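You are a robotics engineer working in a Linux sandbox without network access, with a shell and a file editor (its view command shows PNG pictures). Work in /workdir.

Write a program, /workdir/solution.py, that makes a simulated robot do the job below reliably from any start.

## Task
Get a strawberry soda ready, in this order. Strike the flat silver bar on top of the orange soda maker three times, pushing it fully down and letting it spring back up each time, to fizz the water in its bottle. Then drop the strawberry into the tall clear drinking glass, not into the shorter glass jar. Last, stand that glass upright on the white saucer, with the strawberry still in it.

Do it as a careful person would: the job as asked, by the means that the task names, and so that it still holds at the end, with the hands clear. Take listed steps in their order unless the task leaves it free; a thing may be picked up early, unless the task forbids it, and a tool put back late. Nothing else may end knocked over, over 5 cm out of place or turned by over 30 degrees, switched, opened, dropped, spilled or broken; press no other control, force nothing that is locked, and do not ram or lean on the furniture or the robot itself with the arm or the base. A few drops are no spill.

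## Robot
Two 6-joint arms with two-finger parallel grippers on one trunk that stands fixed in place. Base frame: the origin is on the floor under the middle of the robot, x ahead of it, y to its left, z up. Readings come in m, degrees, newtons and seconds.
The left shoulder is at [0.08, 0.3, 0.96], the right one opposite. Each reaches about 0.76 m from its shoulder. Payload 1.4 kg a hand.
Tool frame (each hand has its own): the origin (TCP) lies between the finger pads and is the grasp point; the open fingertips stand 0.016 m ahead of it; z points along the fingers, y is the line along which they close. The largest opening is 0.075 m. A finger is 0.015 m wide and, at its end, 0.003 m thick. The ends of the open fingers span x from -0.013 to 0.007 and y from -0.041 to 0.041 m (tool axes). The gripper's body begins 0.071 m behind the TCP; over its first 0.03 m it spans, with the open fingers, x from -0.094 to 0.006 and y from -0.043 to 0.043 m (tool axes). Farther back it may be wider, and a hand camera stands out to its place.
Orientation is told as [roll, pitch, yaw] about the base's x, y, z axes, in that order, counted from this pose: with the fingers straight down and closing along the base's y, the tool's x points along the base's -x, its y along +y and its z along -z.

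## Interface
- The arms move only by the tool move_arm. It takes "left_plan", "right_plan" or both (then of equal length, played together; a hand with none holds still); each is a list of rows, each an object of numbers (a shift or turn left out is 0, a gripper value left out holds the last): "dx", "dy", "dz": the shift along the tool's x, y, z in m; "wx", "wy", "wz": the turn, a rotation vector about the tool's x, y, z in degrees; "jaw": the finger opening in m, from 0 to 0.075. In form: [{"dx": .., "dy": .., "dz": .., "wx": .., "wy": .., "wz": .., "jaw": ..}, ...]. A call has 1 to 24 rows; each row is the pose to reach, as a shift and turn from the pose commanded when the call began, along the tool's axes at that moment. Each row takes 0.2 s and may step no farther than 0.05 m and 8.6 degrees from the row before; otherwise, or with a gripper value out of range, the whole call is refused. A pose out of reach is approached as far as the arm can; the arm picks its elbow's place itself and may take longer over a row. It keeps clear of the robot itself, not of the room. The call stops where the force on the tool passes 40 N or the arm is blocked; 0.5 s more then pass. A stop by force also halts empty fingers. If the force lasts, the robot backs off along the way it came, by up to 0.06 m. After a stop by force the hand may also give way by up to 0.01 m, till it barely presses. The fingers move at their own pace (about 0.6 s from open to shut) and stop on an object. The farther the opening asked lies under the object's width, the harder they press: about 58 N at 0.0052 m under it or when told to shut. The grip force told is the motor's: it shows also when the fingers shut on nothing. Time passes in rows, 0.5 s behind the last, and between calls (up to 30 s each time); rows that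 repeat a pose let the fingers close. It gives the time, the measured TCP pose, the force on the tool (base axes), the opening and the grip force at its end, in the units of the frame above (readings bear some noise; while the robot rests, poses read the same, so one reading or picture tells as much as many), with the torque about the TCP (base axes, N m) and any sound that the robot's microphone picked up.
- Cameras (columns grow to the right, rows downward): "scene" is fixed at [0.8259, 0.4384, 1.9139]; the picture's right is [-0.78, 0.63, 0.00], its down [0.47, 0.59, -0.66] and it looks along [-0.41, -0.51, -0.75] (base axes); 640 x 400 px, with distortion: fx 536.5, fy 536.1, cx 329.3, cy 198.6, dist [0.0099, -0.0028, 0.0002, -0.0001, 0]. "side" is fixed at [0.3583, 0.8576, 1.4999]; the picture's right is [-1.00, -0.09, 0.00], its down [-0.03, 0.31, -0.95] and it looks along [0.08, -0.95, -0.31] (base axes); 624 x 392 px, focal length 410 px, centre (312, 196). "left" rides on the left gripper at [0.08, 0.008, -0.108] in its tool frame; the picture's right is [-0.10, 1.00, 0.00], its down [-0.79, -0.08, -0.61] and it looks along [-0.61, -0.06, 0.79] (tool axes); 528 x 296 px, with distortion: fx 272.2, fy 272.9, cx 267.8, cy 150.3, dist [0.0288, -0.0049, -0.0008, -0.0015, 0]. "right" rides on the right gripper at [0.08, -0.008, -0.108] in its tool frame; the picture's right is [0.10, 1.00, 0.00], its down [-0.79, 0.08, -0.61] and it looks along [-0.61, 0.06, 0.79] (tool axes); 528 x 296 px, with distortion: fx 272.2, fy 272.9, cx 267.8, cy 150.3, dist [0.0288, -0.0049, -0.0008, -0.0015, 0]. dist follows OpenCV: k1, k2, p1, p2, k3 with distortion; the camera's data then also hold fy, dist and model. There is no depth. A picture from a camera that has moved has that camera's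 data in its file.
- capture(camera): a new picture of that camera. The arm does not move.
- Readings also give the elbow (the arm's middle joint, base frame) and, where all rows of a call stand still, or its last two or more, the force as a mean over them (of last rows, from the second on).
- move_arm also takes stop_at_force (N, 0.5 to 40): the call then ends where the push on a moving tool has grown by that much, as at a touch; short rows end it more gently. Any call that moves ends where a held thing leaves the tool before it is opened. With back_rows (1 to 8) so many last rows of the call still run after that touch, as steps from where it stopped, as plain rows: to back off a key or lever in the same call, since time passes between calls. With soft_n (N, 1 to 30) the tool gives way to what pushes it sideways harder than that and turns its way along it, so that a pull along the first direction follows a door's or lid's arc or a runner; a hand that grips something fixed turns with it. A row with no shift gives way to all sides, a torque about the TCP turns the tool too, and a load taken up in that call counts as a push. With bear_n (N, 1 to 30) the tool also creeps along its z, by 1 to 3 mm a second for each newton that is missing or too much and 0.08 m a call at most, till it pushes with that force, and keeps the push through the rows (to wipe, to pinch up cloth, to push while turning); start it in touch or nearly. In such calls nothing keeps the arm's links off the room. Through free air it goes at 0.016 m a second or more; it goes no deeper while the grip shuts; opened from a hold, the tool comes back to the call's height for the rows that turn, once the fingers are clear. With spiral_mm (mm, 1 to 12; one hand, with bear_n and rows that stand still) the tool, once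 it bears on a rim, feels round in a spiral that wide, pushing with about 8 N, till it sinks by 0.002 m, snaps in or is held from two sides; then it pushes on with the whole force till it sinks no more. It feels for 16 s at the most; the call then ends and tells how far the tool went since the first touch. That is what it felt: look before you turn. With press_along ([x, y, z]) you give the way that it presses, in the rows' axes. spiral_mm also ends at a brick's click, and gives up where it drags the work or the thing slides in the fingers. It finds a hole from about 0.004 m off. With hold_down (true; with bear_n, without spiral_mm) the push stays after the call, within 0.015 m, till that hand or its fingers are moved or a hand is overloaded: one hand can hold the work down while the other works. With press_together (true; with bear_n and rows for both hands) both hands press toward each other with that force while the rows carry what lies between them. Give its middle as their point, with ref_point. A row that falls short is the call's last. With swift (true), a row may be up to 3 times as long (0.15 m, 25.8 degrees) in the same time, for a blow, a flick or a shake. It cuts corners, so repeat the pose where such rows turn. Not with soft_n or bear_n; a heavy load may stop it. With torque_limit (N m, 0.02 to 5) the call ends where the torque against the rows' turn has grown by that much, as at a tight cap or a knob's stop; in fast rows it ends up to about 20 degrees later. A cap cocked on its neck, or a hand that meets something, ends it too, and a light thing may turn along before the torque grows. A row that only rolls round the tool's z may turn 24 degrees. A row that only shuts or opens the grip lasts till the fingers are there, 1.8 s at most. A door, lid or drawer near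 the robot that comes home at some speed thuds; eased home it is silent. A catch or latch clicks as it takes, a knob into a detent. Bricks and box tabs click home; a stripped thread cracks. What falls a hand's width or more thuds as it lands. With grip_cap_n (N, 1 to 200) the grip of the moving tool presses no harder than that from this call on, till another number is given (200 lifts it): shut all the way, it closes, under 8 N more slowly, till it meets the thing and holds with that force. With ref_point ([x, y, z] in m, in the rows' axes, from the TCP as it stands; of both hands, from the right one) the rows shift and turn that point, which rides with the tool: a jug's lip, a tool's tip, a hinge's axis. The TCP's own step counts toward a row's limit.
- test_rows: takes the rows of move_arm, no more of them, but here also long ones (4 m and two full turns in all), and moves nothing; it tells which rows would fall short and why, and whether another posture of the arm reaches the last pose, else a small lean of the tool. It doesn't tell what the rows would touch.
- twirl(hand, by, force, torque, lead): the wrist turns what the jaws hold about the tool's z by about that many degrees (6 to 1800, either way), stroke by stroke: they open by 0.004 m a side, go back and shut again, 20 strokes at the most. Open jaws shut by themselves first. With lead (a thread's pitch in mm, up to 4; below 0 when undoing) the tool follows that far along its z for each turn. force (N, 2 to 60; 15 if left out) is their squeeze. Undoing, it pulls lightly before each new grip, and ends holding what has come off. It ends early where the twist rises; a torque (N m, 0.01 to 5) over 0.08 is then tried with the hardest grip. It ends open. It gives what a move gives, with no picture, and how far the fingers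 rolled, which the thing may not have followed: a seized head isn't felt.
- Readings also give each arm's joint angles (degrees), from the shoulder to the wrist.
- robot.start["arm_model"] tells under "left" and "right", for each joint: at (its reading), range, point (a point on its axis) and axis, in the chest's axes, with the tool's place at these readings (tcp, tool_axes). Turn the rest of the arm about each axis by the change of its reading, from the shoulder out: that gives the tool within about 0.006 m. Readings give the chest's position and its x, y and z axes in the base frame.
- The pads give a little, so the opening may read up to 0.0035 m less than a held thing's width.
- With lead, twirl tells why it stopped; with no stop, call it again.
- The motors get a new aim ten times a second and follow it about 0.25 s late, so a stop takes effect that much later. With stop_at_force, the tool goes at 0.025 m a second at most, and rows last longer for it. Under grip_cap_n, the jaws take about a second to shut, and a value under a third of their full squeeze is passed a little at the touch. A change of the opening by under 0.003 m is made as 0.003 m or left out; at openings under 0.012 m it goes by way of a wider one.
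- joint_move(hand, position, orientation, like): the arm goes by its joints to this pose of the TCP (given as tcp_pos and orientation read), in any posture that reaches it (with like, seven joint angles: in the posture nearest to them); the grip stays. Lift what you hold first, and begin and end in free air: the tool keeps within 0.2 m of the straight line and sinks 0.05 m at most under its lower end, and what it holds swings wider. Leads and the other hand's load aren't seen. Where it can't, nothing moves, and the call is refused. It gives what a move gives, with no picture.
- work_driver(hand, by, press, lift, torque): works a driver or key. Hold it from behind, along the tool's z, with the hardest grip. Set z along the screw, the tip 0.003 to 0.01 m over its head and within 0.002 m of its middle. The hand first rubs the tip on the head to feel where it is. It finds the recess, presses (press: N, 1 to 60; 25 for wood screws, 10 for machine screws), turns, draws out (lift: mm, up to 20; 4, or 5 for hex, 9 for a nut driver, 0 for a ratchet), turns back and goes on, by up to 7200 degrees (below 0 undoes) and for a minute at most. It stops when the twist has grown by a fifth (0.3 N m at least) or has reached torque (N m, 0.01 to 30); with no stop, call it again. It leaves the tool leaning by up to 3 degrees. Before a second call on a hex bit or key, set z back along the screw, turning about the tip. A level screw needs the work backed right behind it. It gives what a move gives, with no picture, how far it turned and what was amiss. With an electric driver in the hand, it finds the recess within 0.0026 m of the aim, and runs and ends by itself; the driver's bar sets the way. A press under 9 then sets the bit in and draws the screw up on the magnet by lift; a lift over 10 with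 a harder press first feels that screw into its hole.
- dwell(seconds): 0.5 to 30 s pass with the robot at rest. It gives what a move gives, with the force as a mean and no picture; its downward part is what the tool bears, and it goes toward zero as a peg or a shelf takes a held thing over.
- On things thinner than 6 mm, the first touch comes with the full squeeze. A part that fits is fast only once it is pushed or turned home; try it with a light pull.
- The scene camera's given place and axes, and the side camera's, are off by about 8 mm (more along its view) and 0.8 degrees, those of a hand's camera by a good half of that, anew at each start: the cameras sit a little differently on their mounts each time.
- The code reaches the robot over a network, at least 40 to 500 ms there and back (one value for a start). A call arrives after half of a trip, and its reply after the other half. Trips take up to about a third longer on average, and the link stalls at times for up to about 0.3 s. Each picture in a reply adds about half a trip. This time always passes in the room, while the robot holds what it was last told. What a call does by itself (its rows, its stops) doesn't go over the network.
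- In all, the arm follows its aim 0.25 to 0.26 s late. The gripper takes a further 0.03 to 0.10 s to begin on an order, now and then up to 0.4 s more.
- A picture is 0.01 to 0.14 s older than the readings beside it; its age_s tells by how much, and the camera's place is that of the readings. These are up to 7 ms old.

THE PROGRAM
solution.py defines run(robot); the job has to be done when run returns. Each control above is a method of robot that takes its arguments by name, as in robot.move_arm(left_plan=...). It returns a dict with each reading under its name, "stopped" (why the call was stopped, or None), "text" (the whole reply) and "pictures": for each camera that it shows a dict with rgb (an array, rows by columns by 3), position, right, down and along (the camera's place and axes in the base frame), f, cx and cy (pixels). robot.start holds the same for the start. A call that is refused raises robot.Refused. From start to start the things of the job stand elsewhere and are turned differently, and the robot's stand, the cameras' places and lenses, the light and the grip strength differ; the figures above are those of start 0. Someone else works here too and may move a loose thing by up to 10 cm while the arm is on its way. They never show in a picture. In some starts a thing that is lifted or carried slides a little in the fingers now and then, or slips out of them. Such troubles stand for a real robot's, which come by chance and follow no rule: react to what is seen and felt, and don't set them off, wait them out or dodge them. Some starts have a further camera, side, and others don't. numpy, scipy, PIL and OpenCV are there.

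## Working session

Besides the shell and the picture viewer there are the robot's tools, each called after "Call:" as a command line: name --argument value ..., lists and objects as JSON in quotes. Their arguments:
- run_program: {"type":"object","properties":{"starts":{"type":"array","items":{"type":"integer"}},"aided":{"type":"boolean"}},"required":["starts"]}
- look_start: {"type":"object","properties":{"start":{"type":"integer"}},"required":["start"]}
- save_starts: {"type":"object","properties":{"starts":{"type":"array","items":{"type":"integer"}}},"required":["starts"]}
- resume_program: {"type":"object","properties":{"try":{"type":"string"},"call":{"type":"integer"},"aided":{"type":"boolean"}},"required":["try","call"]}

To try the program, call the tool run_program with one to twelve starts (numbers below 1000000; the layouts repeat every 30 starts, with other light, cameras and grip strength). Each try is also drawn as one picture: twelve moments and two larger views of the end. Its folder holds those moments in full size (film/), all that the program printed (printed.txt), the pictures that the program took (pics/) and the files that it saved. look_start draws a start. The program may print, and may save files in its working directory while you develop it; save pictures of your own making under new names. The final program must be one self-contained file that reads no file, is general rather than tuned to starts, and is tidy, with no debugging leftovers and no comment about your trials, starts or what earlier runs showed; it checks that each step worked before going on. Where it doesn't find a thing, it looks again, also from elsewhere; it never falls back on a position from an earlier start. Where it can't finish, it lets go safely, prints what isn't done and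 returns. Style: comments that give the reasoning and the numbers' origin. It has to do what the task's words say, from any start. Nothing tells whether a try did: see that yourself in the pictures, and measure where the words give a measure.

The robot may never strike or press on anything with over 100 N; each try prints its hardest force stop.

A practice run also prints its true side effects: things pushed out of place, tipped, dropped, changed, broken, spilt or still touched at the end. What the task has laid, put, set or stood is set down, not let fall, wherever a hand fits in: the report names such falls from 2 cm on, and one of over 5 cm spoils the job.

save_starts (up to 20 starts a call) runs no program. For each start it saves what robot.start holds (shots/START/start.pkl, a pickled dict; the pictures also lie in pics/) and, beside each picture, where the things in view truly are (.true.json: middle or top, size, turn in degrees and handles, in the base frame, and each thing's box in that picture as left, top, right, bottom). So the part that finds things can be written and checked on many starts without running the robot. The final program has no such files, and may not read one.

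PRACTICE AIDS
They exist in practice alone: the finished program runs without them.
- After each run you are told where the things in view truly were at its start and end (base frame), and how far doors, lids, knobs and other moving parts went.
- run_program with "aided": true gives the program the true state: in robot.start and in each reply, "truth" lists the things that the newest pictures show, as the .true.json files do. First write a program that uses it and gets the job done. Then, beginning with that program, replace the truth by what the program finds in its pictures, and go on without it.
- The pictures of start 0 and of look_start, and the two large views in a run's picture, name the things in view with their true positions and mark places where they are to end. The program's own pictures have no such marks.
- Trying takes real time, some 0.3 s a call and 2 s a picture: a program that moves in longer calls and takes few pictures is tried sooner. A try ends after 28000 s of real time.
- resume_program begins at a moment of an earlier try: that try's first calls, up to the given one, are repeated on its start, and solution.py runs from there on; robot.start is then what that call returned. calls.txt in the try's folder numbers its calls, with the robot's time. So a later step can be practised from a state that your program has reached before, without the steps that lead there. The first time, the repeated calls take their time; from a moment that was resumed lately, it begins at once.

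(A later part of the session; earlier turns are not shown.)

View /workdir/dev/o.png

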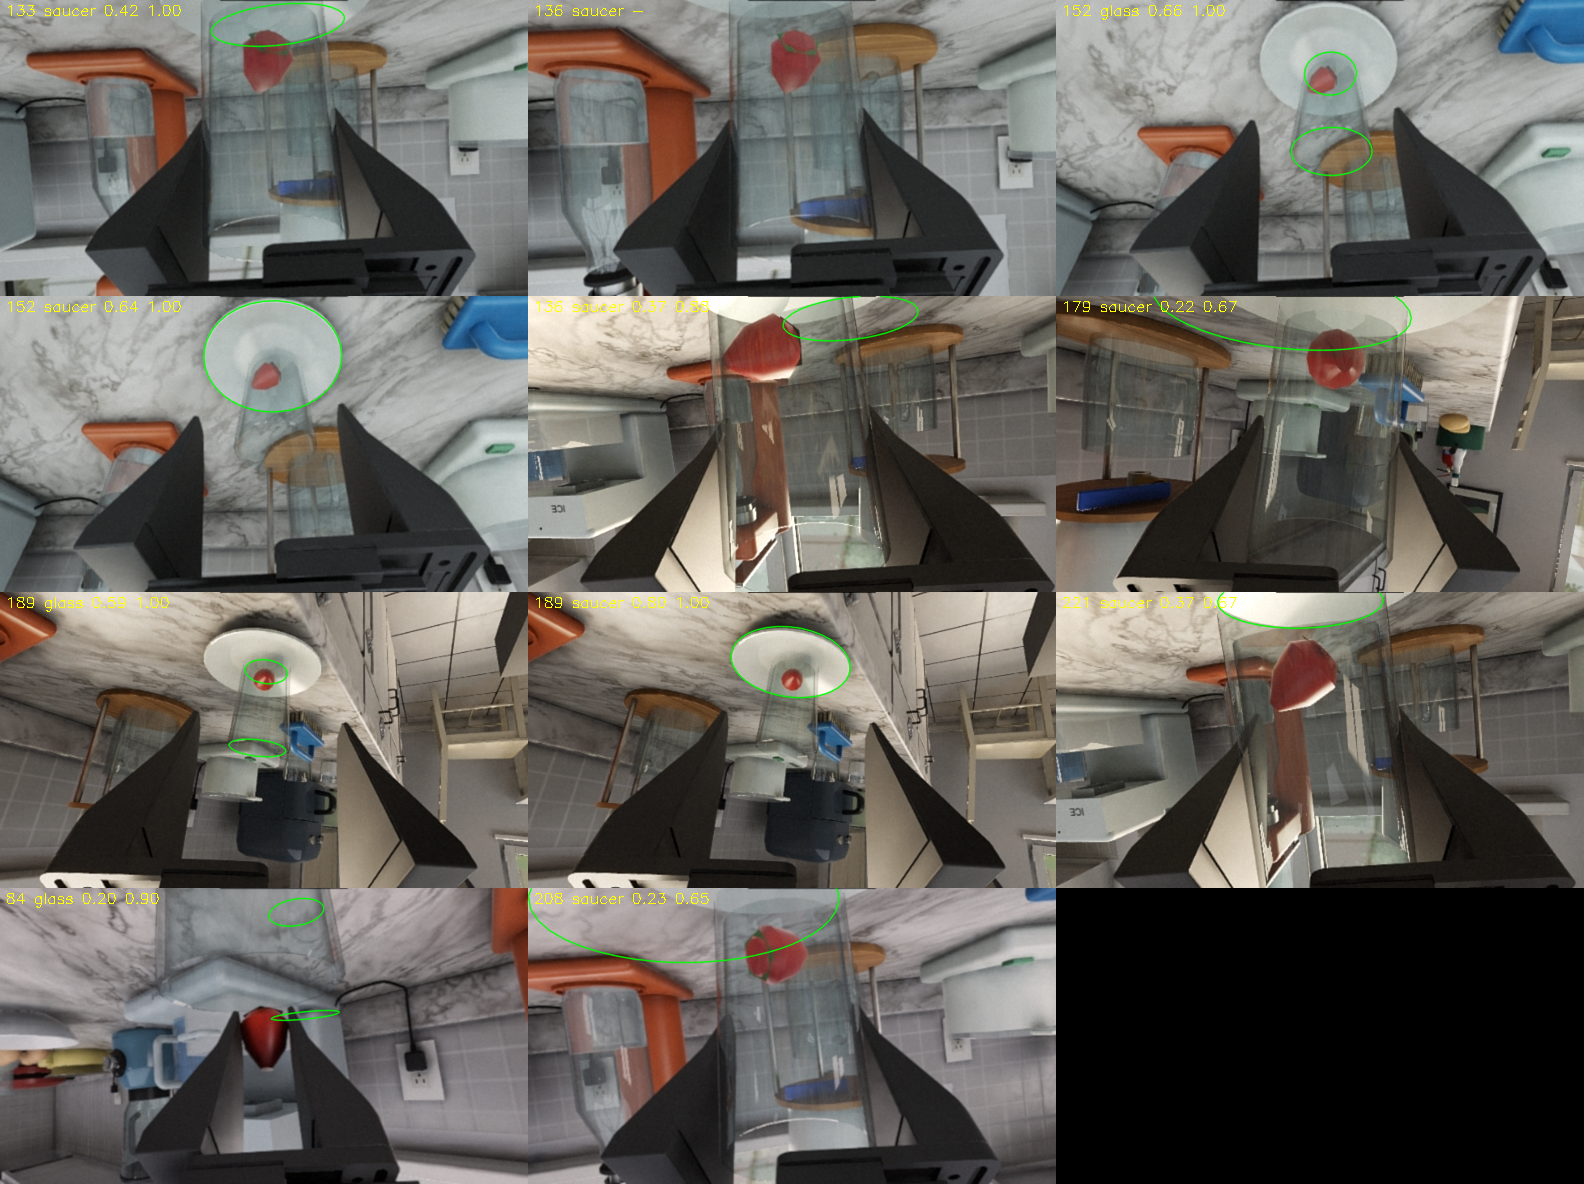

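```bash
cd /workdir/dev && ls && wc -l p*.py devtail.py && cat build.sh && cat p0_head.py p1_vis.py
```

```text
build.sh
common.py
devtail.py
e1.py
e2.py
e3.py
e4.py
e5.py
ed.py
explib.py
f1.py
f2.py
log.py
m0.png
m1.png
m2.png
m3.png
m4.png
mods.py
o.png
o1.png
o2.png
p0_head.py
p1_vis.py
p2_find.py
p3_arm.py
p4_job.py
show.py
showlog.py
summ.py
t1.py
t2.py
t3.py
t4.py
t5.py
t6.py
t7.py
t8.py
t9.py
v0.py
v1.py
v2.py
v3.py
z.png
   48 p0_head.py
   90 p1_vis.py
  254 p2_find.py
  235 p3_arm.py
  485 p4_job.py
   46 devtail.py
 1158 total
#!/bin/bash
# dev: with harness;  final: without
cd /workdir/dev
if [ "$1" = final ]; then cat p[0-9]_*.py | grep -v '#DEV' > ../solution.py; else cat p[0-9]_*.py devtail.py > ../solution.py; fi
python3 -c "import ast;ast.parse(open('/workdir/solution.py').read())" && wc -l ../solution.py
"""Fizz the water, drop the strawberry into the glass, stand the glass on the saucer.

The fixed cameras only tell roughly where to look. The arms are soft and their readings are off
by up to a centimetre, so every touch is aimed from the camera on the hand that makes it.
Lengths are in m, in the base frame unless said otherwise.
"""
import contextlib
import itertools
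from dataclasses import dataclass

import cv2
import numpy as np
from scipy.spatial.transform import Rotation

UP = np.array([0.0, 0.0, 1.0])

# Sizes of the kitchen and its things, as measured.
COUNTER = 0.89
GLASS_HEIGHT, GLASS_RADIUS, GLASS_FLOOR = 0.11, 0.036, 0.008
JAR_HEIGHT = 0.085
SAUCER_HEIGHT, SAUCER_RADIUS, SAUCER_FLOOR = 0.023, 0.07, 0.005
BERRY_RADIUS = 0.0135

# Where each arm's upright first axis meets the height of its shoulder.
BASES = {"left": np.array([0.06, 0.3, 0.96]), "right": np.array([0.06, -0.3, 0.96])}


def unit(vectors):
    return vectors / (np.linalg.norm(vectors, axis=-1, keepdims=True) + 1e-12)


def flat(vector):
    return vector * [1.0, 1.0, 0.0]


def apart(a, b):
    """Distance as seen from above."""
    return np.linalg.norm(flat(a - b), axis=-1)


def spread_over(start, end, count):
    """A column of evenly spread values that keeps half a step off both ends."""
    return start + (end - start) * ((np.arange(count) + 0.5) / count)[:, None]


def in_working_area(places):
    """Ahead of the robot's stand, and no farther than a slanted hand reaches at the counter."""
    return (places[..., 0] > 0.25) & (np.minimum(*(apart(places, base) for base in BASES.values())) < 0.69)


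# ---------------------------------------------------------------------------------------------
# Pictures
# ---------------------------------------------------------------------------------------------

class View:
    """One picture with its camera. Fitting needs only the steps across edges in a few layers."""

    def __init__(self, picture, doubt=0.015):
        self.doubt = doubt  # rad by which the camera's given axes may be off
        self.eye = np.array(picture["position"], float)
        self.axes = np.array([picture["right"], picture["down"], picture["along"]], float)
        self.focal = np.array([picture["f"], picture.get("fy", picture["f"])], float)
        self.centre = np.array([picture["cx"], picture["cy"]], float)
        self.rgb = picture['rgb']; self.picture = picture  #DEV
        self.dist = np.array(picture.get("dist", np.zeros(5)), float)
        # Logarithms make steps independent of the lighting; the 8 tames the grain in shadows.
        red, green, blue = np.moveaxis(np.log(picture["rgb"].astype(np.float32) + 8), 2, 0)
        # The kitchen is mostly grey, so the median of a colour is the camera's cast.
        warm, yellow = (layer - np.median(layer) for layer in (red - green, green - blue))
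        # (warm, yellow) is (1.2, 0.1) on the berry, (0.7, 0.5) on the soda maker and (0.4, 0.6)
        # on wood. In "tint" the marble's brown veins cancel; glass and china add 0.02 a wall.
        self.layers = {"light": (red + green + blue) / 3,
                       "tint": green - 0.65 * red - 0.35 * blue,
                       "plain": np.clip((0.3 - np.abs(warm + yellow)) / 0.15, 0, 1),
                       "red": warm - 1.5 * np.maximum(yellow, 0),
                       "orange": np.clip(np.minimum(warm - 0.7 * yellow, yellow - 0.1) / 0.2, 0, 1)}
        self.open = np.ones(red.shape, bool)  # False where the fingers hide the room
        self.blurred = {}

    def project(self, points):
        seen = (points - self.eye) @ self.axes.T
        depth = np.maximum(seen[..., 2], 0.005)
        x, y = np.clip(seen[..., 0] / depth, -2, 2), np.clip(seen[..., 1] / depth, -2, 2)
        k1, k2, p1, p2, k3 = self.dist
        r2 = x * x + y * y
        radial = 1 + r2 * (k1 + r2 * (k2 + r2 * k3))
        return np.stack([x * radial + 2 * p1 * x * y + p2 * (r2 + 2 * x * x),
                         y * radial + 2 * p2 * x * y + p1 * (r2 + 2 * y * y)], -1) * self.focal + self.centre

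    def rays(self, pixels):
        ideal = (np.asarray(pixels, float) - self.centre) / self.focal
        ideal = cv2.undistortPoints(ideal.reshape(-1, 1, 2), np.eye(3), self.dist)[:, 0]
        return unit(np.c_[ideal, np.ones(len(ideal))] @ self.axes)

    def pixels_per_metre(self, points):
        return self.focal[0] / np.maximum((points - self.eye) @ self.axes[2], 0.03)

    def hide(self, points):
        """Leave out what a convex body with these corners covers, and 3 px around it."""
        covered = np.zeros(self.open.shape, np.uint8)
        cv2.fillConvexPoly(covered, cv2.convexHull(np.round(self.project(points)).astype(np.int32)), 1)
        self.open &= cv2.dilate(covered, np.ones((7, 7), np.uint8)) == 0
        self.blurred = {}

    def sample(self, layer, blur, pixels):
        """Blurred values at rows of pixels; NaN where hidden or outside the picture."""
        if (layer, blur) not in self.blurred:
            weight = self.open.astype(np.float32)
            image = (cv2.GaussianBlur(self.layers[layer] * weight, (0, 0), blur)
                     / (cv2.GaussianBlur(weight, (0, 0), blur) + 1e-6))
            self.blurred[layer, blur] = np.where(self.open, image, np.nan).astype(np.float32)
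        return cv2.remap(self.blurred[layer, blur], pixels.astype(np.float32), None,
                         cv2.INTER_LINEAR, borderValue=np.nan)

    def edge(self, points, inward):
        """Pixels and inward normals of curves (a row each), given the way inward in the room."""
        pixels = self.project(points)
        normals = unit(np.gradient(pixels, axis=1))[..., ::-1] * [1, -1]
        normals *= np.sign((normals * (self.project(points + 1e-3 * inward) - pixels)).sum(-1, keepdims=True))
        return pixels, normals

    def step(self, layer, edge, width):
        """Inside minus outside, taken `width` px to either side of an edge."""
        pixels, normals = edge
        return (self.sample(layer, 0.6 * width, pixels + width * normals)
                - self.sample(layer, 0.6 * width, pixels - width * normals))


def refine(score, start, spread, widths):
    """Climb score(tries, width) by the cross-entropy method, from blurred to sharp."""
    noise = np.random.default_rng(0)
    mean, cover = np.array(start, float), np.diag(np.square(spread))
    for width in np.repeat(widths, 4):
        tries = mean + noise.standard_normal((200, len(mean))) @ np.linalg.cholesky(cover).T
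        best = tries[np.argsort(-score(tries, width))[:25]]
        cover = 0.3 * cover + 0.7 * (best - mean).T @ (best - mean) / len(best)
        mean = best.mean(0)
    return mean
```

```bash
cd /workdir/dev && cat p2_find.py
```

```text
# ---------------------------------------------------------------------------------------------
# Finding things. A pose is (x, y, z of the foot, lean toward x, lean toward y[, turn]).
# ---------------------------------------------------------------------------------------------

@dataclass
class Sighting:
    place: np.ndarray   # the point under the thing's middle, on what it stands on
    axes: np.ndarray    # columns: the thing's own x, y and up
    score: float        # how well the picture bears it out: 0 not at all, about 0.8 at best
    share: float = 1.0  # the part of its outline that is in view

    def point(self, own):
        return self.place + self.axes @ own


def axes_of(poses):
    up = unit(np.c_[poses[:, 3:5], np.ones(len(poses))])
    turn = poses[:, 5] if poses.shape[1] > 5 else np.zeros(len(poses))
    side = unit(np.cross(up, np.c_[np.cos(turn), np.sin(turn), np.zeros(len(poses))]))
    return np.stack([np.cross(side, up), side, up], -1)


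def height_error(view, poses, lift):
    """A camera that is turned wrong sees the counter lean, but still at its own true height."""
    return ((view.eye - poses[:, :3]) * axes_of(poses)[:, :, 2]).sum(1) - (view.eye[2] - COUNTER - lift)


def oddness(view, poses, lift=0.0):
    """Squared standard scores of poses, for things upright at `lift` over the counter."""
    return (height_error(view, poses, lift) / 0.012) ** 2 + (poses[:, 3:5] ** 2).sum(1) / view.doubt ** 2


def scatter(view, near, reach, count, lift=0.0):
    """Likely poses of something upright, strewn over a disc of the counter."""
    noise = np.random.default_rng(0)
    angle, distance = noise.uniform(0, 2 * np.pi, count), reach * np.sqrt(noise.uniform(0, 1, count))
    poses = np.c_[near[0] + distance * np.cos(angle), near[1] + distance * np.sin(angle), np.zeros(count),
                  noise.normal(0, 0.6 * view.doubt, (count, 2))]
    poses[:, 2] = height_error(view, poses, lift) + noise.normal(0, 0.006, count)
    return poses


class Lathe:
    """Points of a round thing, by radius, angle from the side facing the camera, and height."""

    def __init__(self, view, poses):
        self.foot, self.up = poses[:, None, :3], axes_of(poses)[:, None, :, 2]
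        to_eye = view.eye - self.foot
        self.eye_height = (to_eye * self.up).sum(-1, keepdims=True)
        to_eye = to_eye - self.eye_height * self.up
        self.eye_distance = np.linalg.norm(to_eye, axis=-1, keepdims=True)
        self.near = unit(to_eye)
        self.side = np.cross(self.up, self.near)

    def at(self, radius, angle, height):
        return self.foot + radius * (np.cos(angle) * self.near + np.sin(angle) * self.side) + height * self.up


def like(step, expected):
    """About 1 for a step of the expected size; 0 for none, and for one far too big to be it."""
    ratio = step / expected
    return ratio / (1 + (ratio / 2) ** 4)


def glass_evidence(view, poses, width, height=GLASS_HEIGHT):
    """What shows is the glass's hollow: 0.033 in radius at the rim, 0.027 at its floor."""
    def radius(level):
        return 0.027 + 0.006 * (level - GLASS_FLOOR) / (height - GLASS_FLOOR)

    glass = Lathe(view, poses)
    graze = np.arccos(np.clip(radius(glass.eye_height) / glass.eye_distance, -0.99, 0.99))
    levels = spread_over(GLASS_FLOOR, height, 12)
    steps = []
    for hand in (1, -1):
        edge = view.edge(glass.at(radius(levels), hand * graze, levels), -hand * glass.side)
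        steps.append(like(view.step("tint", edge, width), 0.03))
    near = spread_over(-0.85, 0.85, 12) * graze
    far = np.pi + spread_over(-0.85, 0.85, 12) * (np.pi - graze)
    # Across the floor's edge and either half of the rim, one more wall lies toward the other end.
    for angles, level, other in ((near, GLASS_FLOOR, height), (near, height, GLASS_FLOOR),
                                 (far, height, GLASS_FLOOR)):
        arc = glass.at(radius(level), angles, level)
        edge = view.edge(arc, glass.at(radius(other), angles, other) - arc)
        steps.append(like(view.step("tint", edge, width), 0.02))
    # Jugs and bottles look much alike, but they stand on wood or coloured plastic.
    ground = view.sample("plain", 2, view.project(glass.at(0.04, spread_over(-2, 2, 10), 0)))
    return np.hstack(steps) * np.minimum(np.nan_to_num(ground, nan=1).mean(1, keepdims=True) + 0.2, 1)


def jar_evidence(view, poses, width):
    return glass_evidence(view, poses, width, JAR_HEIGHT)


def saucer_evidence(view, poses, width):
    """The rim is a little greener than the counter, and brighter (all that is left in glare)."""
    saucer = Lathe(view, poses)
    rim = saucer.at(SAUCER_RADIUS, spread_over(-np.pi, np.pi, 48), SAUCER_HEIGHT)
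    edge = view.edge(rim, saucer.at(0, 0, SAUCER_HEIGHT) - rim)
    return (like(view.step("tint", edge, width), 0.02) + np.tanh(view.step("light", edge, width) / 0.15)) / 2


def search(view, evidence, near, reach, lift=0.0, keep=5):
    """The best few fits of a round thing within `reach` of `near`, best first."""
    def score(poses, width):
        return np.nan_to_num(evidence(view, poses, width)).mean(1) - 0.008 * oddness(view, poses, lift)

    def widths(place):
        # From 8 mm, which draws in a rough guess, to 2 mm; but never finer than colours are sharp.
        sizes = np.array([0.008, 0.005, 0.003, 0.002]) * view.pixels_per_metre(place)
        return np.round(np.maximum(sizes, [3, 2.5, 2, 1.5]), 1)

    poses = scatter(view, near, reach, int(np.clip(4e5 * reach ** 2, 3000, 40000)), lift)
    poses = poses[in_working_area(poses[:, :3])][:30000]  # cv2.remap takes under 32768 rows
    if len(poses) == 0:
        return []
    rough = score(poses, widths(near)[0])
    found = []
    for _ in range(keep):
        start = poses[np.argmax(rough)]
        rough[apart(poses[:, :3], start[:3]) < 0.02] = -np.inf
        steps = widths(start[:3])
        pose = refine(score, start, [0.008] * 3 + [0.6 * view.doubt] * 2, steps)[None]
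        found.append(Sighting(pose[0, :3], axes_of(pose)[0], score(pose, steps[2])[0],
                              np.isfinite(evidence(view, pose, steps[3])).mean()))
    return sorted((sighting for sighting in found if apart(sighting.place, near) < reach + 0.02
                   and in_working_area(sighting.place)), key=lambda sighting: -sighting.score)


def find_saucers(view, near, reach):
    return search(view, saucer_evidence, near, reach)


def find_glasses(view, near, reach):
    return search(view, glass_evidence, near, reach)


def is_jar(view, glass):
    """The jar is the same glass but shorter."""
    return any(jar.score > glass.score for jar in search(view, jar_evidence, glass.place, 0.04, keep=2))


# The berry's side, as (radius, height over its centre) when it stands on its leaves.
BERRY_PROFILE = np.array([(0.007, -0.0145), (0.0135, -0.0075), (0.011, 0.0045), (0.0025, 0.0155)])


def berry_extent(cosines):
    """How far the berry reaches from its centre in directions at these cosines to its axis."""
    cosines = np.clip(cosines, -1, 1)[..., None]
    return (BERRY_PROFILE[:, 0] * np.sqrt(1 - cosines ** 2) + BERRY_PROFILE[:, 1] * cosines).max(-1)


def fit_berry(view, outline):
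    """Place the berry so that it touches all planes that touch the outline, however it lies."""
    rays = view.rays(outline)
    middle = unit(rays.mean(0))
    across = unit(np.cross(middle, view.axes[0]))
    angles = spread_over(0, 2 * np.pi, 24)
    ways = np.cos(angles) * across + np.sin(angles) * np.cross(middle, across)
    slopes = (rays @ ways.T) / (rays @ middle)[:, None]
    # Where the outline runs along a finger or the picture's edge, it isn't the berry's own.
    free = cv2.erode(view.open.astype(np.uint8), np.ones((5, 5), np.uint8), borderValue=0)
    columns, rows = outline[slopes.argmax(0)].T
    own = free[rows, columns] > 0
    if own.sum() < 10:
        return None
    normals = unit(ways - slopes.max(0)[:, None] * middle)[own]
    distance = BERRY_RADIUS / np.mean(slopes.max(0))
    # The outline is good to about a pixel as a whole. The counter's height is the second gauge of
    # distance, good to 8 mm and to what the camera's doubtful tilt makes of the way there.
    edge_doubt = (distance / view.focal[0] + 0.0002) * np.sqrt(len(normals)) / 2
    counter_doubt = 0.008 + view.doubt * distance * np.linalg.norm(flat(middle))
    lies = np.vstack([UP, unit(np.random.default_rng(0).standard_normal((150, 3)))])
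    depths = berry_extent(-lies[:, 2])
    system = np.vstack([normals / edge_doubt, UP / counter_doubt])
    wanted = np.vstack([-berry_extent(normals @ lies.T) / edge_doubt,
                        (COUNTER + depths - view.eye[2]) / counter_doubt])
    centres = np.linalg.lstsq(system, wanted, rcond=None)[0]
    misfits = ((system @ centres - wanted) ** 2).sum(0)
    misfits[1:] += 0.15  # it stands unless the outline says otherwise
    best = np.argmin(misfits)
    return Sighting(view.eye + centres[:, best] - depths[best] * UP, np.eye(3),
                    0.8 * np.exp(-misfits[best] / 20), own.mean())


def find_berries(view, near, reach):
    red = cv2.GaussianBlur(view.layers["red"], (0, 0), 0.7)
    found = []
    outlines, _ = cv2.findContours(((red > 0.25) & view.open).astype(np.uint8),
                                   cv2.RETR_EXTERNAL, cv2.CHAIN_APPROX_NONE)
    for outline in outlines:
        left, top, width, height = cv2.boundingRect(outline)
        if cv2.contourArea(outline) >= 12 and red[top:top + height, left:left + width].max() > 0.55:
            found.append(fit_berry(view, outline[:, 0]))
    return sorted((berry for berry in found if berry and apart(berry.place, near) < reach),
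                  key=lambda berry: -berry.score)


def block(low, high, rounding=0.0):
    """Points that span a box with rounded edges."""
    low, high = np.array(low), np.array(high)
    corner = (high - low) / 2 - rounding + rounding * unit(np.array(list(itertools.product((0, 1), repeat=3)))[1:])
    return np.vstack([(low + high) / 2 + corner * signs for signs in itertools.product((-1, 1), repeat=3)])


def pillar(x, *rings):
    """Points that span an upright round part, from its rings' (radius, height)."""
    angles = spread_over(0, 2 * np.pi, 20)
    return np.vstack([np.c_[x + radius * np.cos(angles), radius * np.sin(angles), np.full(20, height)]
                      for radius, height in rings])


# The soda maker (x runs from its middle to its back), fitted to its outline in pictures. Each part
# has 1 if it is orange, and hides those before it: plate, column, bottle, head, bar.
MAKER_PARTS = [(block((-0.12, -0.065, 0.0), (0.12, 0.065, 0.02), 0.008), 1),
               (pillar(0.066, (0.048, 0.02), (0.048, 0.329)), 1),
               (pillar(-0.05, (0.04, 0.025), (0.04, 0.135), (0.019, 0.27)), 0),
               (block((-0.087, -0.037, 0.27), (0.05, 0.037, 0.329), 0.015), 1),
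               (block((-0.1, -0.018, 0.352), (0.065, 0.018, 0.362)), 0)]
BAR_END = np.array([-0.09, 0.0, 0.362])  # on top of the bar, 0.01 from its free end


def find_makers(view, near, reach):
    """Draw the soda maker over the picture, and move it till it covers the orange."""
    orange = cv2.dilate(view.layers["orange"], np.ones((3, 3), np.uint8))  # its edges shine white
    gain = ((np.round(2 * orange) - 1) * view.open).astype(np.float32)
    size = np.count_nonzero(gain > 0)
    if size < 300:
        return []

    def tally(poses):
        """For each pose: the pixels in view that it covers, and of these the orange less the rest."""
        axes = axes_of(poses).transpose(0, 2, 1)
        corners = [np.round(16 * view.project(poses[:, None, :3] + points @ axes)).astype(np.int32)
                   for points, _ in MAKER_PARTS]
        for k in range(len(poses)):
            drawn = np.zeros(gain.shape, np.uint8)
            for pixels, (_, colour) in zip(corners, MAKER_PARTS):
                cv2.fillConvexPoly(drawn, cv2.convexHull(pixels[k]), colour, cv2.LINE_8, 4)
            drawn &= view.open
            area = cv2.countNonZero(drawn)
            yield area, cv2.mean(gain, drawn)[0] * area

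    def score(poses, _=None):
        # Its bottle faces the robot, give or take 0.3 rad.
        covered = np.array([value for _, value in tally(poses)]) / size
        return covered - 0.003 * (oddness(view, poses) + (poses[:, 5] / 0.3) ** 2)

    poses = np.pad(scatter(view, near, reach, 1500), ((0, 0), (0, 1)))
    spread = [0.02, 0.02, 0.012, 0.5 * view.doubt, 0.5 * view.doubt, 0.15]
    pose = refine(score, poses[np.argmax(score(poses))], spread, [None] * 4)[None]
    area, value = next(tally(pose))
    return [Sighting(pose[0, :3], axes_of(pose)[0], 0.8 * value / max(area, 1000))]
```

```bash
cd /workdir/dev && cat p3_arm.py
```

```text
# ---------------------------------------------------------------------------------------------
# The arms. A hand's pose is (place of the TCP, tool axes as columns).
# ---------------------------------------------------------------------------------------------

FINGERS_DOWN = np.diag([-1.0, 1.0, -1.0])
CAMERA_AT = np.array([0.08, 0.0, -0.108])  # tool frame
TRAVEL_HEIGHT = 1.055                      # of the TCP: the fingertips pass 0.04 over the glass
WIDE_OPEN = 0.075

# From the robot's arm_model: first axis to shoulder, upper arm, forearm (set off from the elbow's
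# zero by BEND), the link between the wrist's pitch and yaw, and that yaw axis in the tool frame.
SHOULDER, UPPER_ARM, FOREARM, BEND, WRIST_LINK = 0.02, 0.264, 0.2522, np.radians(13.76), 0.074
WRIST_AT = np.array([-0.0438, 0.0, -0.1664])
# Joint ranges, less room for the corrections that come on top of a plan. The elbow's least angle
# keeps the arm from being stretched straight.
JOINTS_LOW = np.radians([-100, -70, 40, -83, -75, -108])
JOINTS_HIGH = np.radians([100, 105, 163, 83, 75, 108])

# One finger as the hand's camera sees it: (x, y beyond its inner face, z) in the tool frame.
FINGER_INNER = np.array([(-0.004, 0.0004, 0.016), (-0.013, -0.0012, 0.0), (-0.024, -0.0004, -0.0125),
                         (-0.035, 0.0012, -0.025), (-0.06, 0.0016, -0.04)])
FINGER_OUTER = np.array([(0.004, 0.0046, 0.015), (0.0045, 0.0066, 0.0), (0.005, 0.0122, -0.02),
                         (0.006, 0.0198, -0.04)])
FINGER_TIP = np.array([(0.003, 0.0, 0.016), (0.003, 0.003, 0.016)])
FINGER_ROOT = np.array([(x, y, -0.06) for x in (0.007, -0.08) for y in (0.0, 0.026)])


def toward(heading):
    return np.array([np.cos(np.radians(heading)), np.sin(np.radians(heading)), 0.0])


def attitude(heading, tilt):
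    """Tool axes with a level grip, the fingers raised by `tilt` degrees from down toward `heading`."""
    return Rotation.from_euler("ZY", [heading, -tilt], degrees=True).as_matrix() @ FINGERS_DOWN


def heading_and_tilt(axes):
    heading = np.degrees(np.arctan2(-axes[0, 1], axes[1, 1]))
    return heading, np.degrees(np.arctan2(axes[:, 2] @ toward(heading), -axes[2, 2]))


def turn_between(axes, other):
    """The rotation vector from one set of axes to another, in the former."""
    return Rotation.from_matrix(axes.T @ other).as_rotvec()


def straight(start, end, pace):
    """Poses on a straight line, at most `pace` apart and turning 190 degrees for each m of it."""
    turn = turn_between(start[1], end[1])
    count = int(np.ceil(max(np.linalg.norm(end[0] - start[0]), 0.3 * np.linalg.norm(turn), 1e-6) / pace))
    return [(start[0] + part * (end[0] - start[0]), start[1] @ Rotation.from_rotvec(part * turn).as_matrix())
            for part in np.arange(1, count + 1) / count]


def along(corners, count):
    """Evenly spaced points of a broken line."""
    way = np.r_[0, np.cumsum(np.linalg.norm(np.diff(corners, axis=0), axis=1))]
    return np.stack([np.interp(np.linspace(0, way[-1], count), way, column) for column in corners.T], 1)


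def on_fingers(points, gap):
    """Points of the one finger, placed on each of the two."""
    return [(points + [0, gap / 2, 0]) * [1, hand, 1] for hand in (1, -1)]


def hand_points(gap):
    """Points all over the hand, in the tool frame: fingers, body and wrist, camera on its stalk."""
    finger = np.vstack([along(FINGER_INNER, 9), along(FINGER_OUTER, 7), FINGER_ROOT])
    body = list(itertools.product(np.linspace(-0.094, 0.006, 6), np.linspace(-0.05, 0.05, 5), (-0.071, -0.1, -0.14)))
    stalk = along(np.array([(0.0, 0.0, -0.12), CAMERA_AT]), 5)
    return np.vstack([*on_fingers(finger, gap), body, stalk, block(CAMERA_AT - 0.02, CAMERA_AT + 0.02, 0.01)])


class Setback(Exception):
    """This attempt has failed; the step starts again from a fresh look."""


class Arm:
    """One arm. Its joints are soft, so it keeps apart what it was told (aim) and where it is."""

    def __init__(self, robot, side):
        self.robot, self.side, self.base = robot, side, BASES[side]
        self.outward = 1 if side == "left" else -1
        self.mount_error = np.zeros(3)  # where the camera sits, less where it is said to; tool frame
        self.load = None                # the name of what it holds
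        self.read(robot.start)
        self.aim = self.place, self.axes

    def read(self, reply):
        self.place = np.array(reply[self.side + "_tcp_pos"], float)
        self.axes = Rotation.from_euler("xyz", reply[self.side + "_orientation"], degrees=True).as_matrix() @ FINGERS_DOWN
        self.gap = reply[self.side + "_finger_gap"]

    # Geometry

    def heading_to(self, place):
        return np.degrees(np.arctan2(place[1] - self.base[1], place[0] - self.base[0]))

    def joints(self, place, axes):
        """Joint angles for a pose, elbow up. Beyond reach, those of the stretched arm."""
        wrist, fingers = place + axes @ WRIST_AT - self.base, axes[:, 2]
        out = unit(flat(wrist))
        across = np.cross(UP, out)
        pitch = np.arctan2(fingers @ out, fingers[2]) % (2 * np.pi)
        link = np.sin(pitch) * out + np.cos(pitch) * UP
        ahead, above = wrist @ out - WRIST_LINK * np.sin(pitch) - SHOULDER, wrist[2] - WRIST_LINK * np.cos(pitch)
        elbow = np.arccos(np.clip((ahead ** 2 + above ** 2 - UPPER_ARM ** 2 - FOREARM ** 2)
                                  / (2 * UPPER_ARM * FOREARM), -1, 1))
        shoulder = np.arctan2(ahead, above) - np.arctan2(FOREARM * np.sin(elbow), UPPER_ARM + FOREARM * np.cos(elbow))
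        yaw = np.arcsin(np.clip(fingers @ across, -1, 1))
        unrolled = across * np.cos(yaw) - link * np.sin(yaw)
        roll = np.arctan2(np.cross(unrolled, axes[:, 1]) @ fingers, unrolled @ axes[:, 1])
        return np.array([np.arctan2(out[1], out[0]), shoulder, elbow + BEND, pitch - shoulder - elbow - BEND, yaw, roll])

    def pose_at(self, joints):
        swing, shoulder, elbow, wrist, yaw, roll = joints
        out = toward(np.degrees(swing))
        upper, fore, link = (np.sin(angle) * out + np.cos(angle) * UP
                             for angle in (shoulder, shoulder + elbow - BEND, shoulder + elbow + wrist))
        fingers = link * np.cos(yaw) + np.cross(UP, out) * np.sin(yaw)
        unrolled = np.cross(UP, out) * np.cos(yaw) - link * np.sin(yaw)
        closing = unrolled * np.cos(roll) + np.cross(fingers, unrolled) * np.sin(roll)
        axes = np.stack([np.cross(closing, fingers), closing, fingers], 1)
        return self.base + SHOULDER * out + UPPER_ARM * upper + FOREARM * fore + WRIST_LINK * link - axes @ WRIST_AT, axes

    def reaches(self, place, axes):
        joints = self.joints(place, axes)
        return bool(np.all((JOINTS_LOW < joints) & (joints < JOINTS_HIGH)))

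    def steepest(self, place, heading, least_tilt):
        """The pose here with the least tilt that is in reach (raised fingers reach farther), or None."""
        poses = ((place, attitude(heading, tilt)) for tilt in np.arange(least_tilt, 116, 5))
        return next((pose for pose in poses if self.reaches(*pose)), None)

    def over(self, place, axes):
        """The pose at travelling height straight above this one, or None."""
        heading, tilt = heading_and_tilt(axes)
        return (self.steepest(flat(place) + TRAVEL_HEIGHT * UP, heading, tilt)
                or self.steepest(flat(place) + TRAVEL_HEIGHT * UP, self.heading_to(place), 20))

    def drawn_in(self, heading):
        """A pose from which the arm can swing round clear of all that stands on the counter."""
        return self.base + 0.25 * toward(heading) + 0.15 * UP, attitude(heading, 25)

    # Moving

    def follow(self, poses, jaw=None, **options):
        """Aim at the poses in turn, and give the last reply. Only a blow may end in a stop."""
        for first in range(0, len(poses), 24):
            batch, (origin, axes) = poses[first:first + 24], self.aim
            rows = [dict(zip(("dx", "dy", "dz", "wx", "wy", "wz"),
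                             map(float, [*axes.T @ (place - origin), *np.degrees(turn_between(axes, turned))])),
                         **({} if jaw is None else {"jaw": jaw})) for place, turned in batch]
            reply = self.robot.move_arm(**{self.side + "_plan": rows}, **options)
            self.read(reply)
            # After a stop, or a row that fell short, the robot aims at where the hand has got to.
            cut_short = reply["stopped"] or "out of reach" in reply["text"]
            self.aim = (self.place, self.axes) if cut_short else batch[-1]
            if self.load and (self.gap < self.held_gap - 0.01 or "left" in (reply["stopped"] or "").replace("left hand", "")):
                lost, self.load = self.load, None
                raise Setback(f"the {lost} slipped out of the fingers")
            if reply["stopped"] and not options.get("swift"):
                raise Setback(reply["stopped"])
        return reply

    def line(self, place, axes, pace=0.03, **options):
        return self.follow(straight(self.aim, (place, axes), pace), **options)

    def swing(self, place, axes, pace=0.04, **options):
        """Go by even turns of the joints: unlike a straight line, that never leaves the arm's reach."""
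        start, end = self.joints(*self.aim), self.joints(place, axes)
        for count in itertools.count(1):
            poses = [self.aim] + [self.pose_at(joints) for joints in np.linspace(start, end, count + 1)[1:]]
            if all(len(straight(a, b, pace)) == 1 for a, b in zip(poses, poses[1:])):
                return self.follow(poses[1:], **options)

    def glide(self, place, axes, **options):
        """Go straight, which keeps the height and stays over the counter, if all the way is in reach."""
        in_reach = all(self.reaches(*pose) for pose in straight(self.aim, (place, axes), 0.03))
        return (self.line if in_reach else self.swing)(place, axes, **options)

    def shift(self, place, axes=None, pace=0.02, **options):
        """Move the aim by what the hand lacks to this pose, which makes up for its sag."""
        turned = self.aim[1] if axes is None else axes @ self.axes.T @ self.aim[1]
        return self.line(self.aim[0] + place - self.place, turned, pace, **options)

    def settle(self, place, axes=None, within=0.002):
        """Shift till the hand is there; the joints' friction swallows part of each small move."""
        for _ in range(6):
            if np.linalg.norm(place - self.place) > within:
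                self.shift(place, axes)

    def grip(self, name, force, least, most):
        """Shut the fingers on a thing whose width is between `least` and `most`."""
        self.follow([self.aim], 0.0, grip_cap_n=force)
        note(name, 'gap', self.gap)  #DEV
        if not least < self.gap < most:
            raise Setback(f"the fingers missed the {name}")
        self.load, self.held_gap = name, self.gap

    def release(self, jaw):
        self.load = None
        self.follow([self.aim], jaw)

    # Seeing

    def snapshot(self):
        return self.robot.capture(camera=self.side)["pictures"][self.side], self.place, self.axes, self.gap

    def view(self, picture, place, axes, gap):
        view = View(picture, doubt=0.055)  # the hand is turned 2 to 6 degrees off its reading
        view.eye += axes @ self.mount_error
        for finger in on_fingers(np.vstack([FINGER_INNER, FINGER_OUTER, FINGER_ROOT]), gap):
            view.hide(place + finger @ axes.T)
        return view

    def look(self):
        return self.view(*self.snapshot())

    def calibrate(self, snapshots):
        """Find where the camera sits on the hand, from the edges of the dark fingers."""
        views = [(View(picture), *rest) for picture, *rest in snapshots]
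        edges = ((along(FINGER_INNER, 16), (0, 1, 0)), (along(FINGER_OUTER, 20), (0, -1, 0)),
                 (along(FINGER_TIP, 3), (0, 0, -1)))

        def score(errors, width):
            steps = [view.step("light", view.edge(place + (points - errors[:, None]) @ axes.T,
                                                  axes @ (np.array(inward) * [1, hand, 1])), width)
                     for view, place, axes, gap in views for curve, inward in edges
                     for hand, points in zip((1, -1), on_fingers(curve, gap))]
            return np.tanh(-np.nan_to_num(np.hstack(steps)) / 0.8).mean(1)

        self.mount_error = refine(score, np.zeros(3), [0.006] * 3, [8, 4, 2, 1.5])
```

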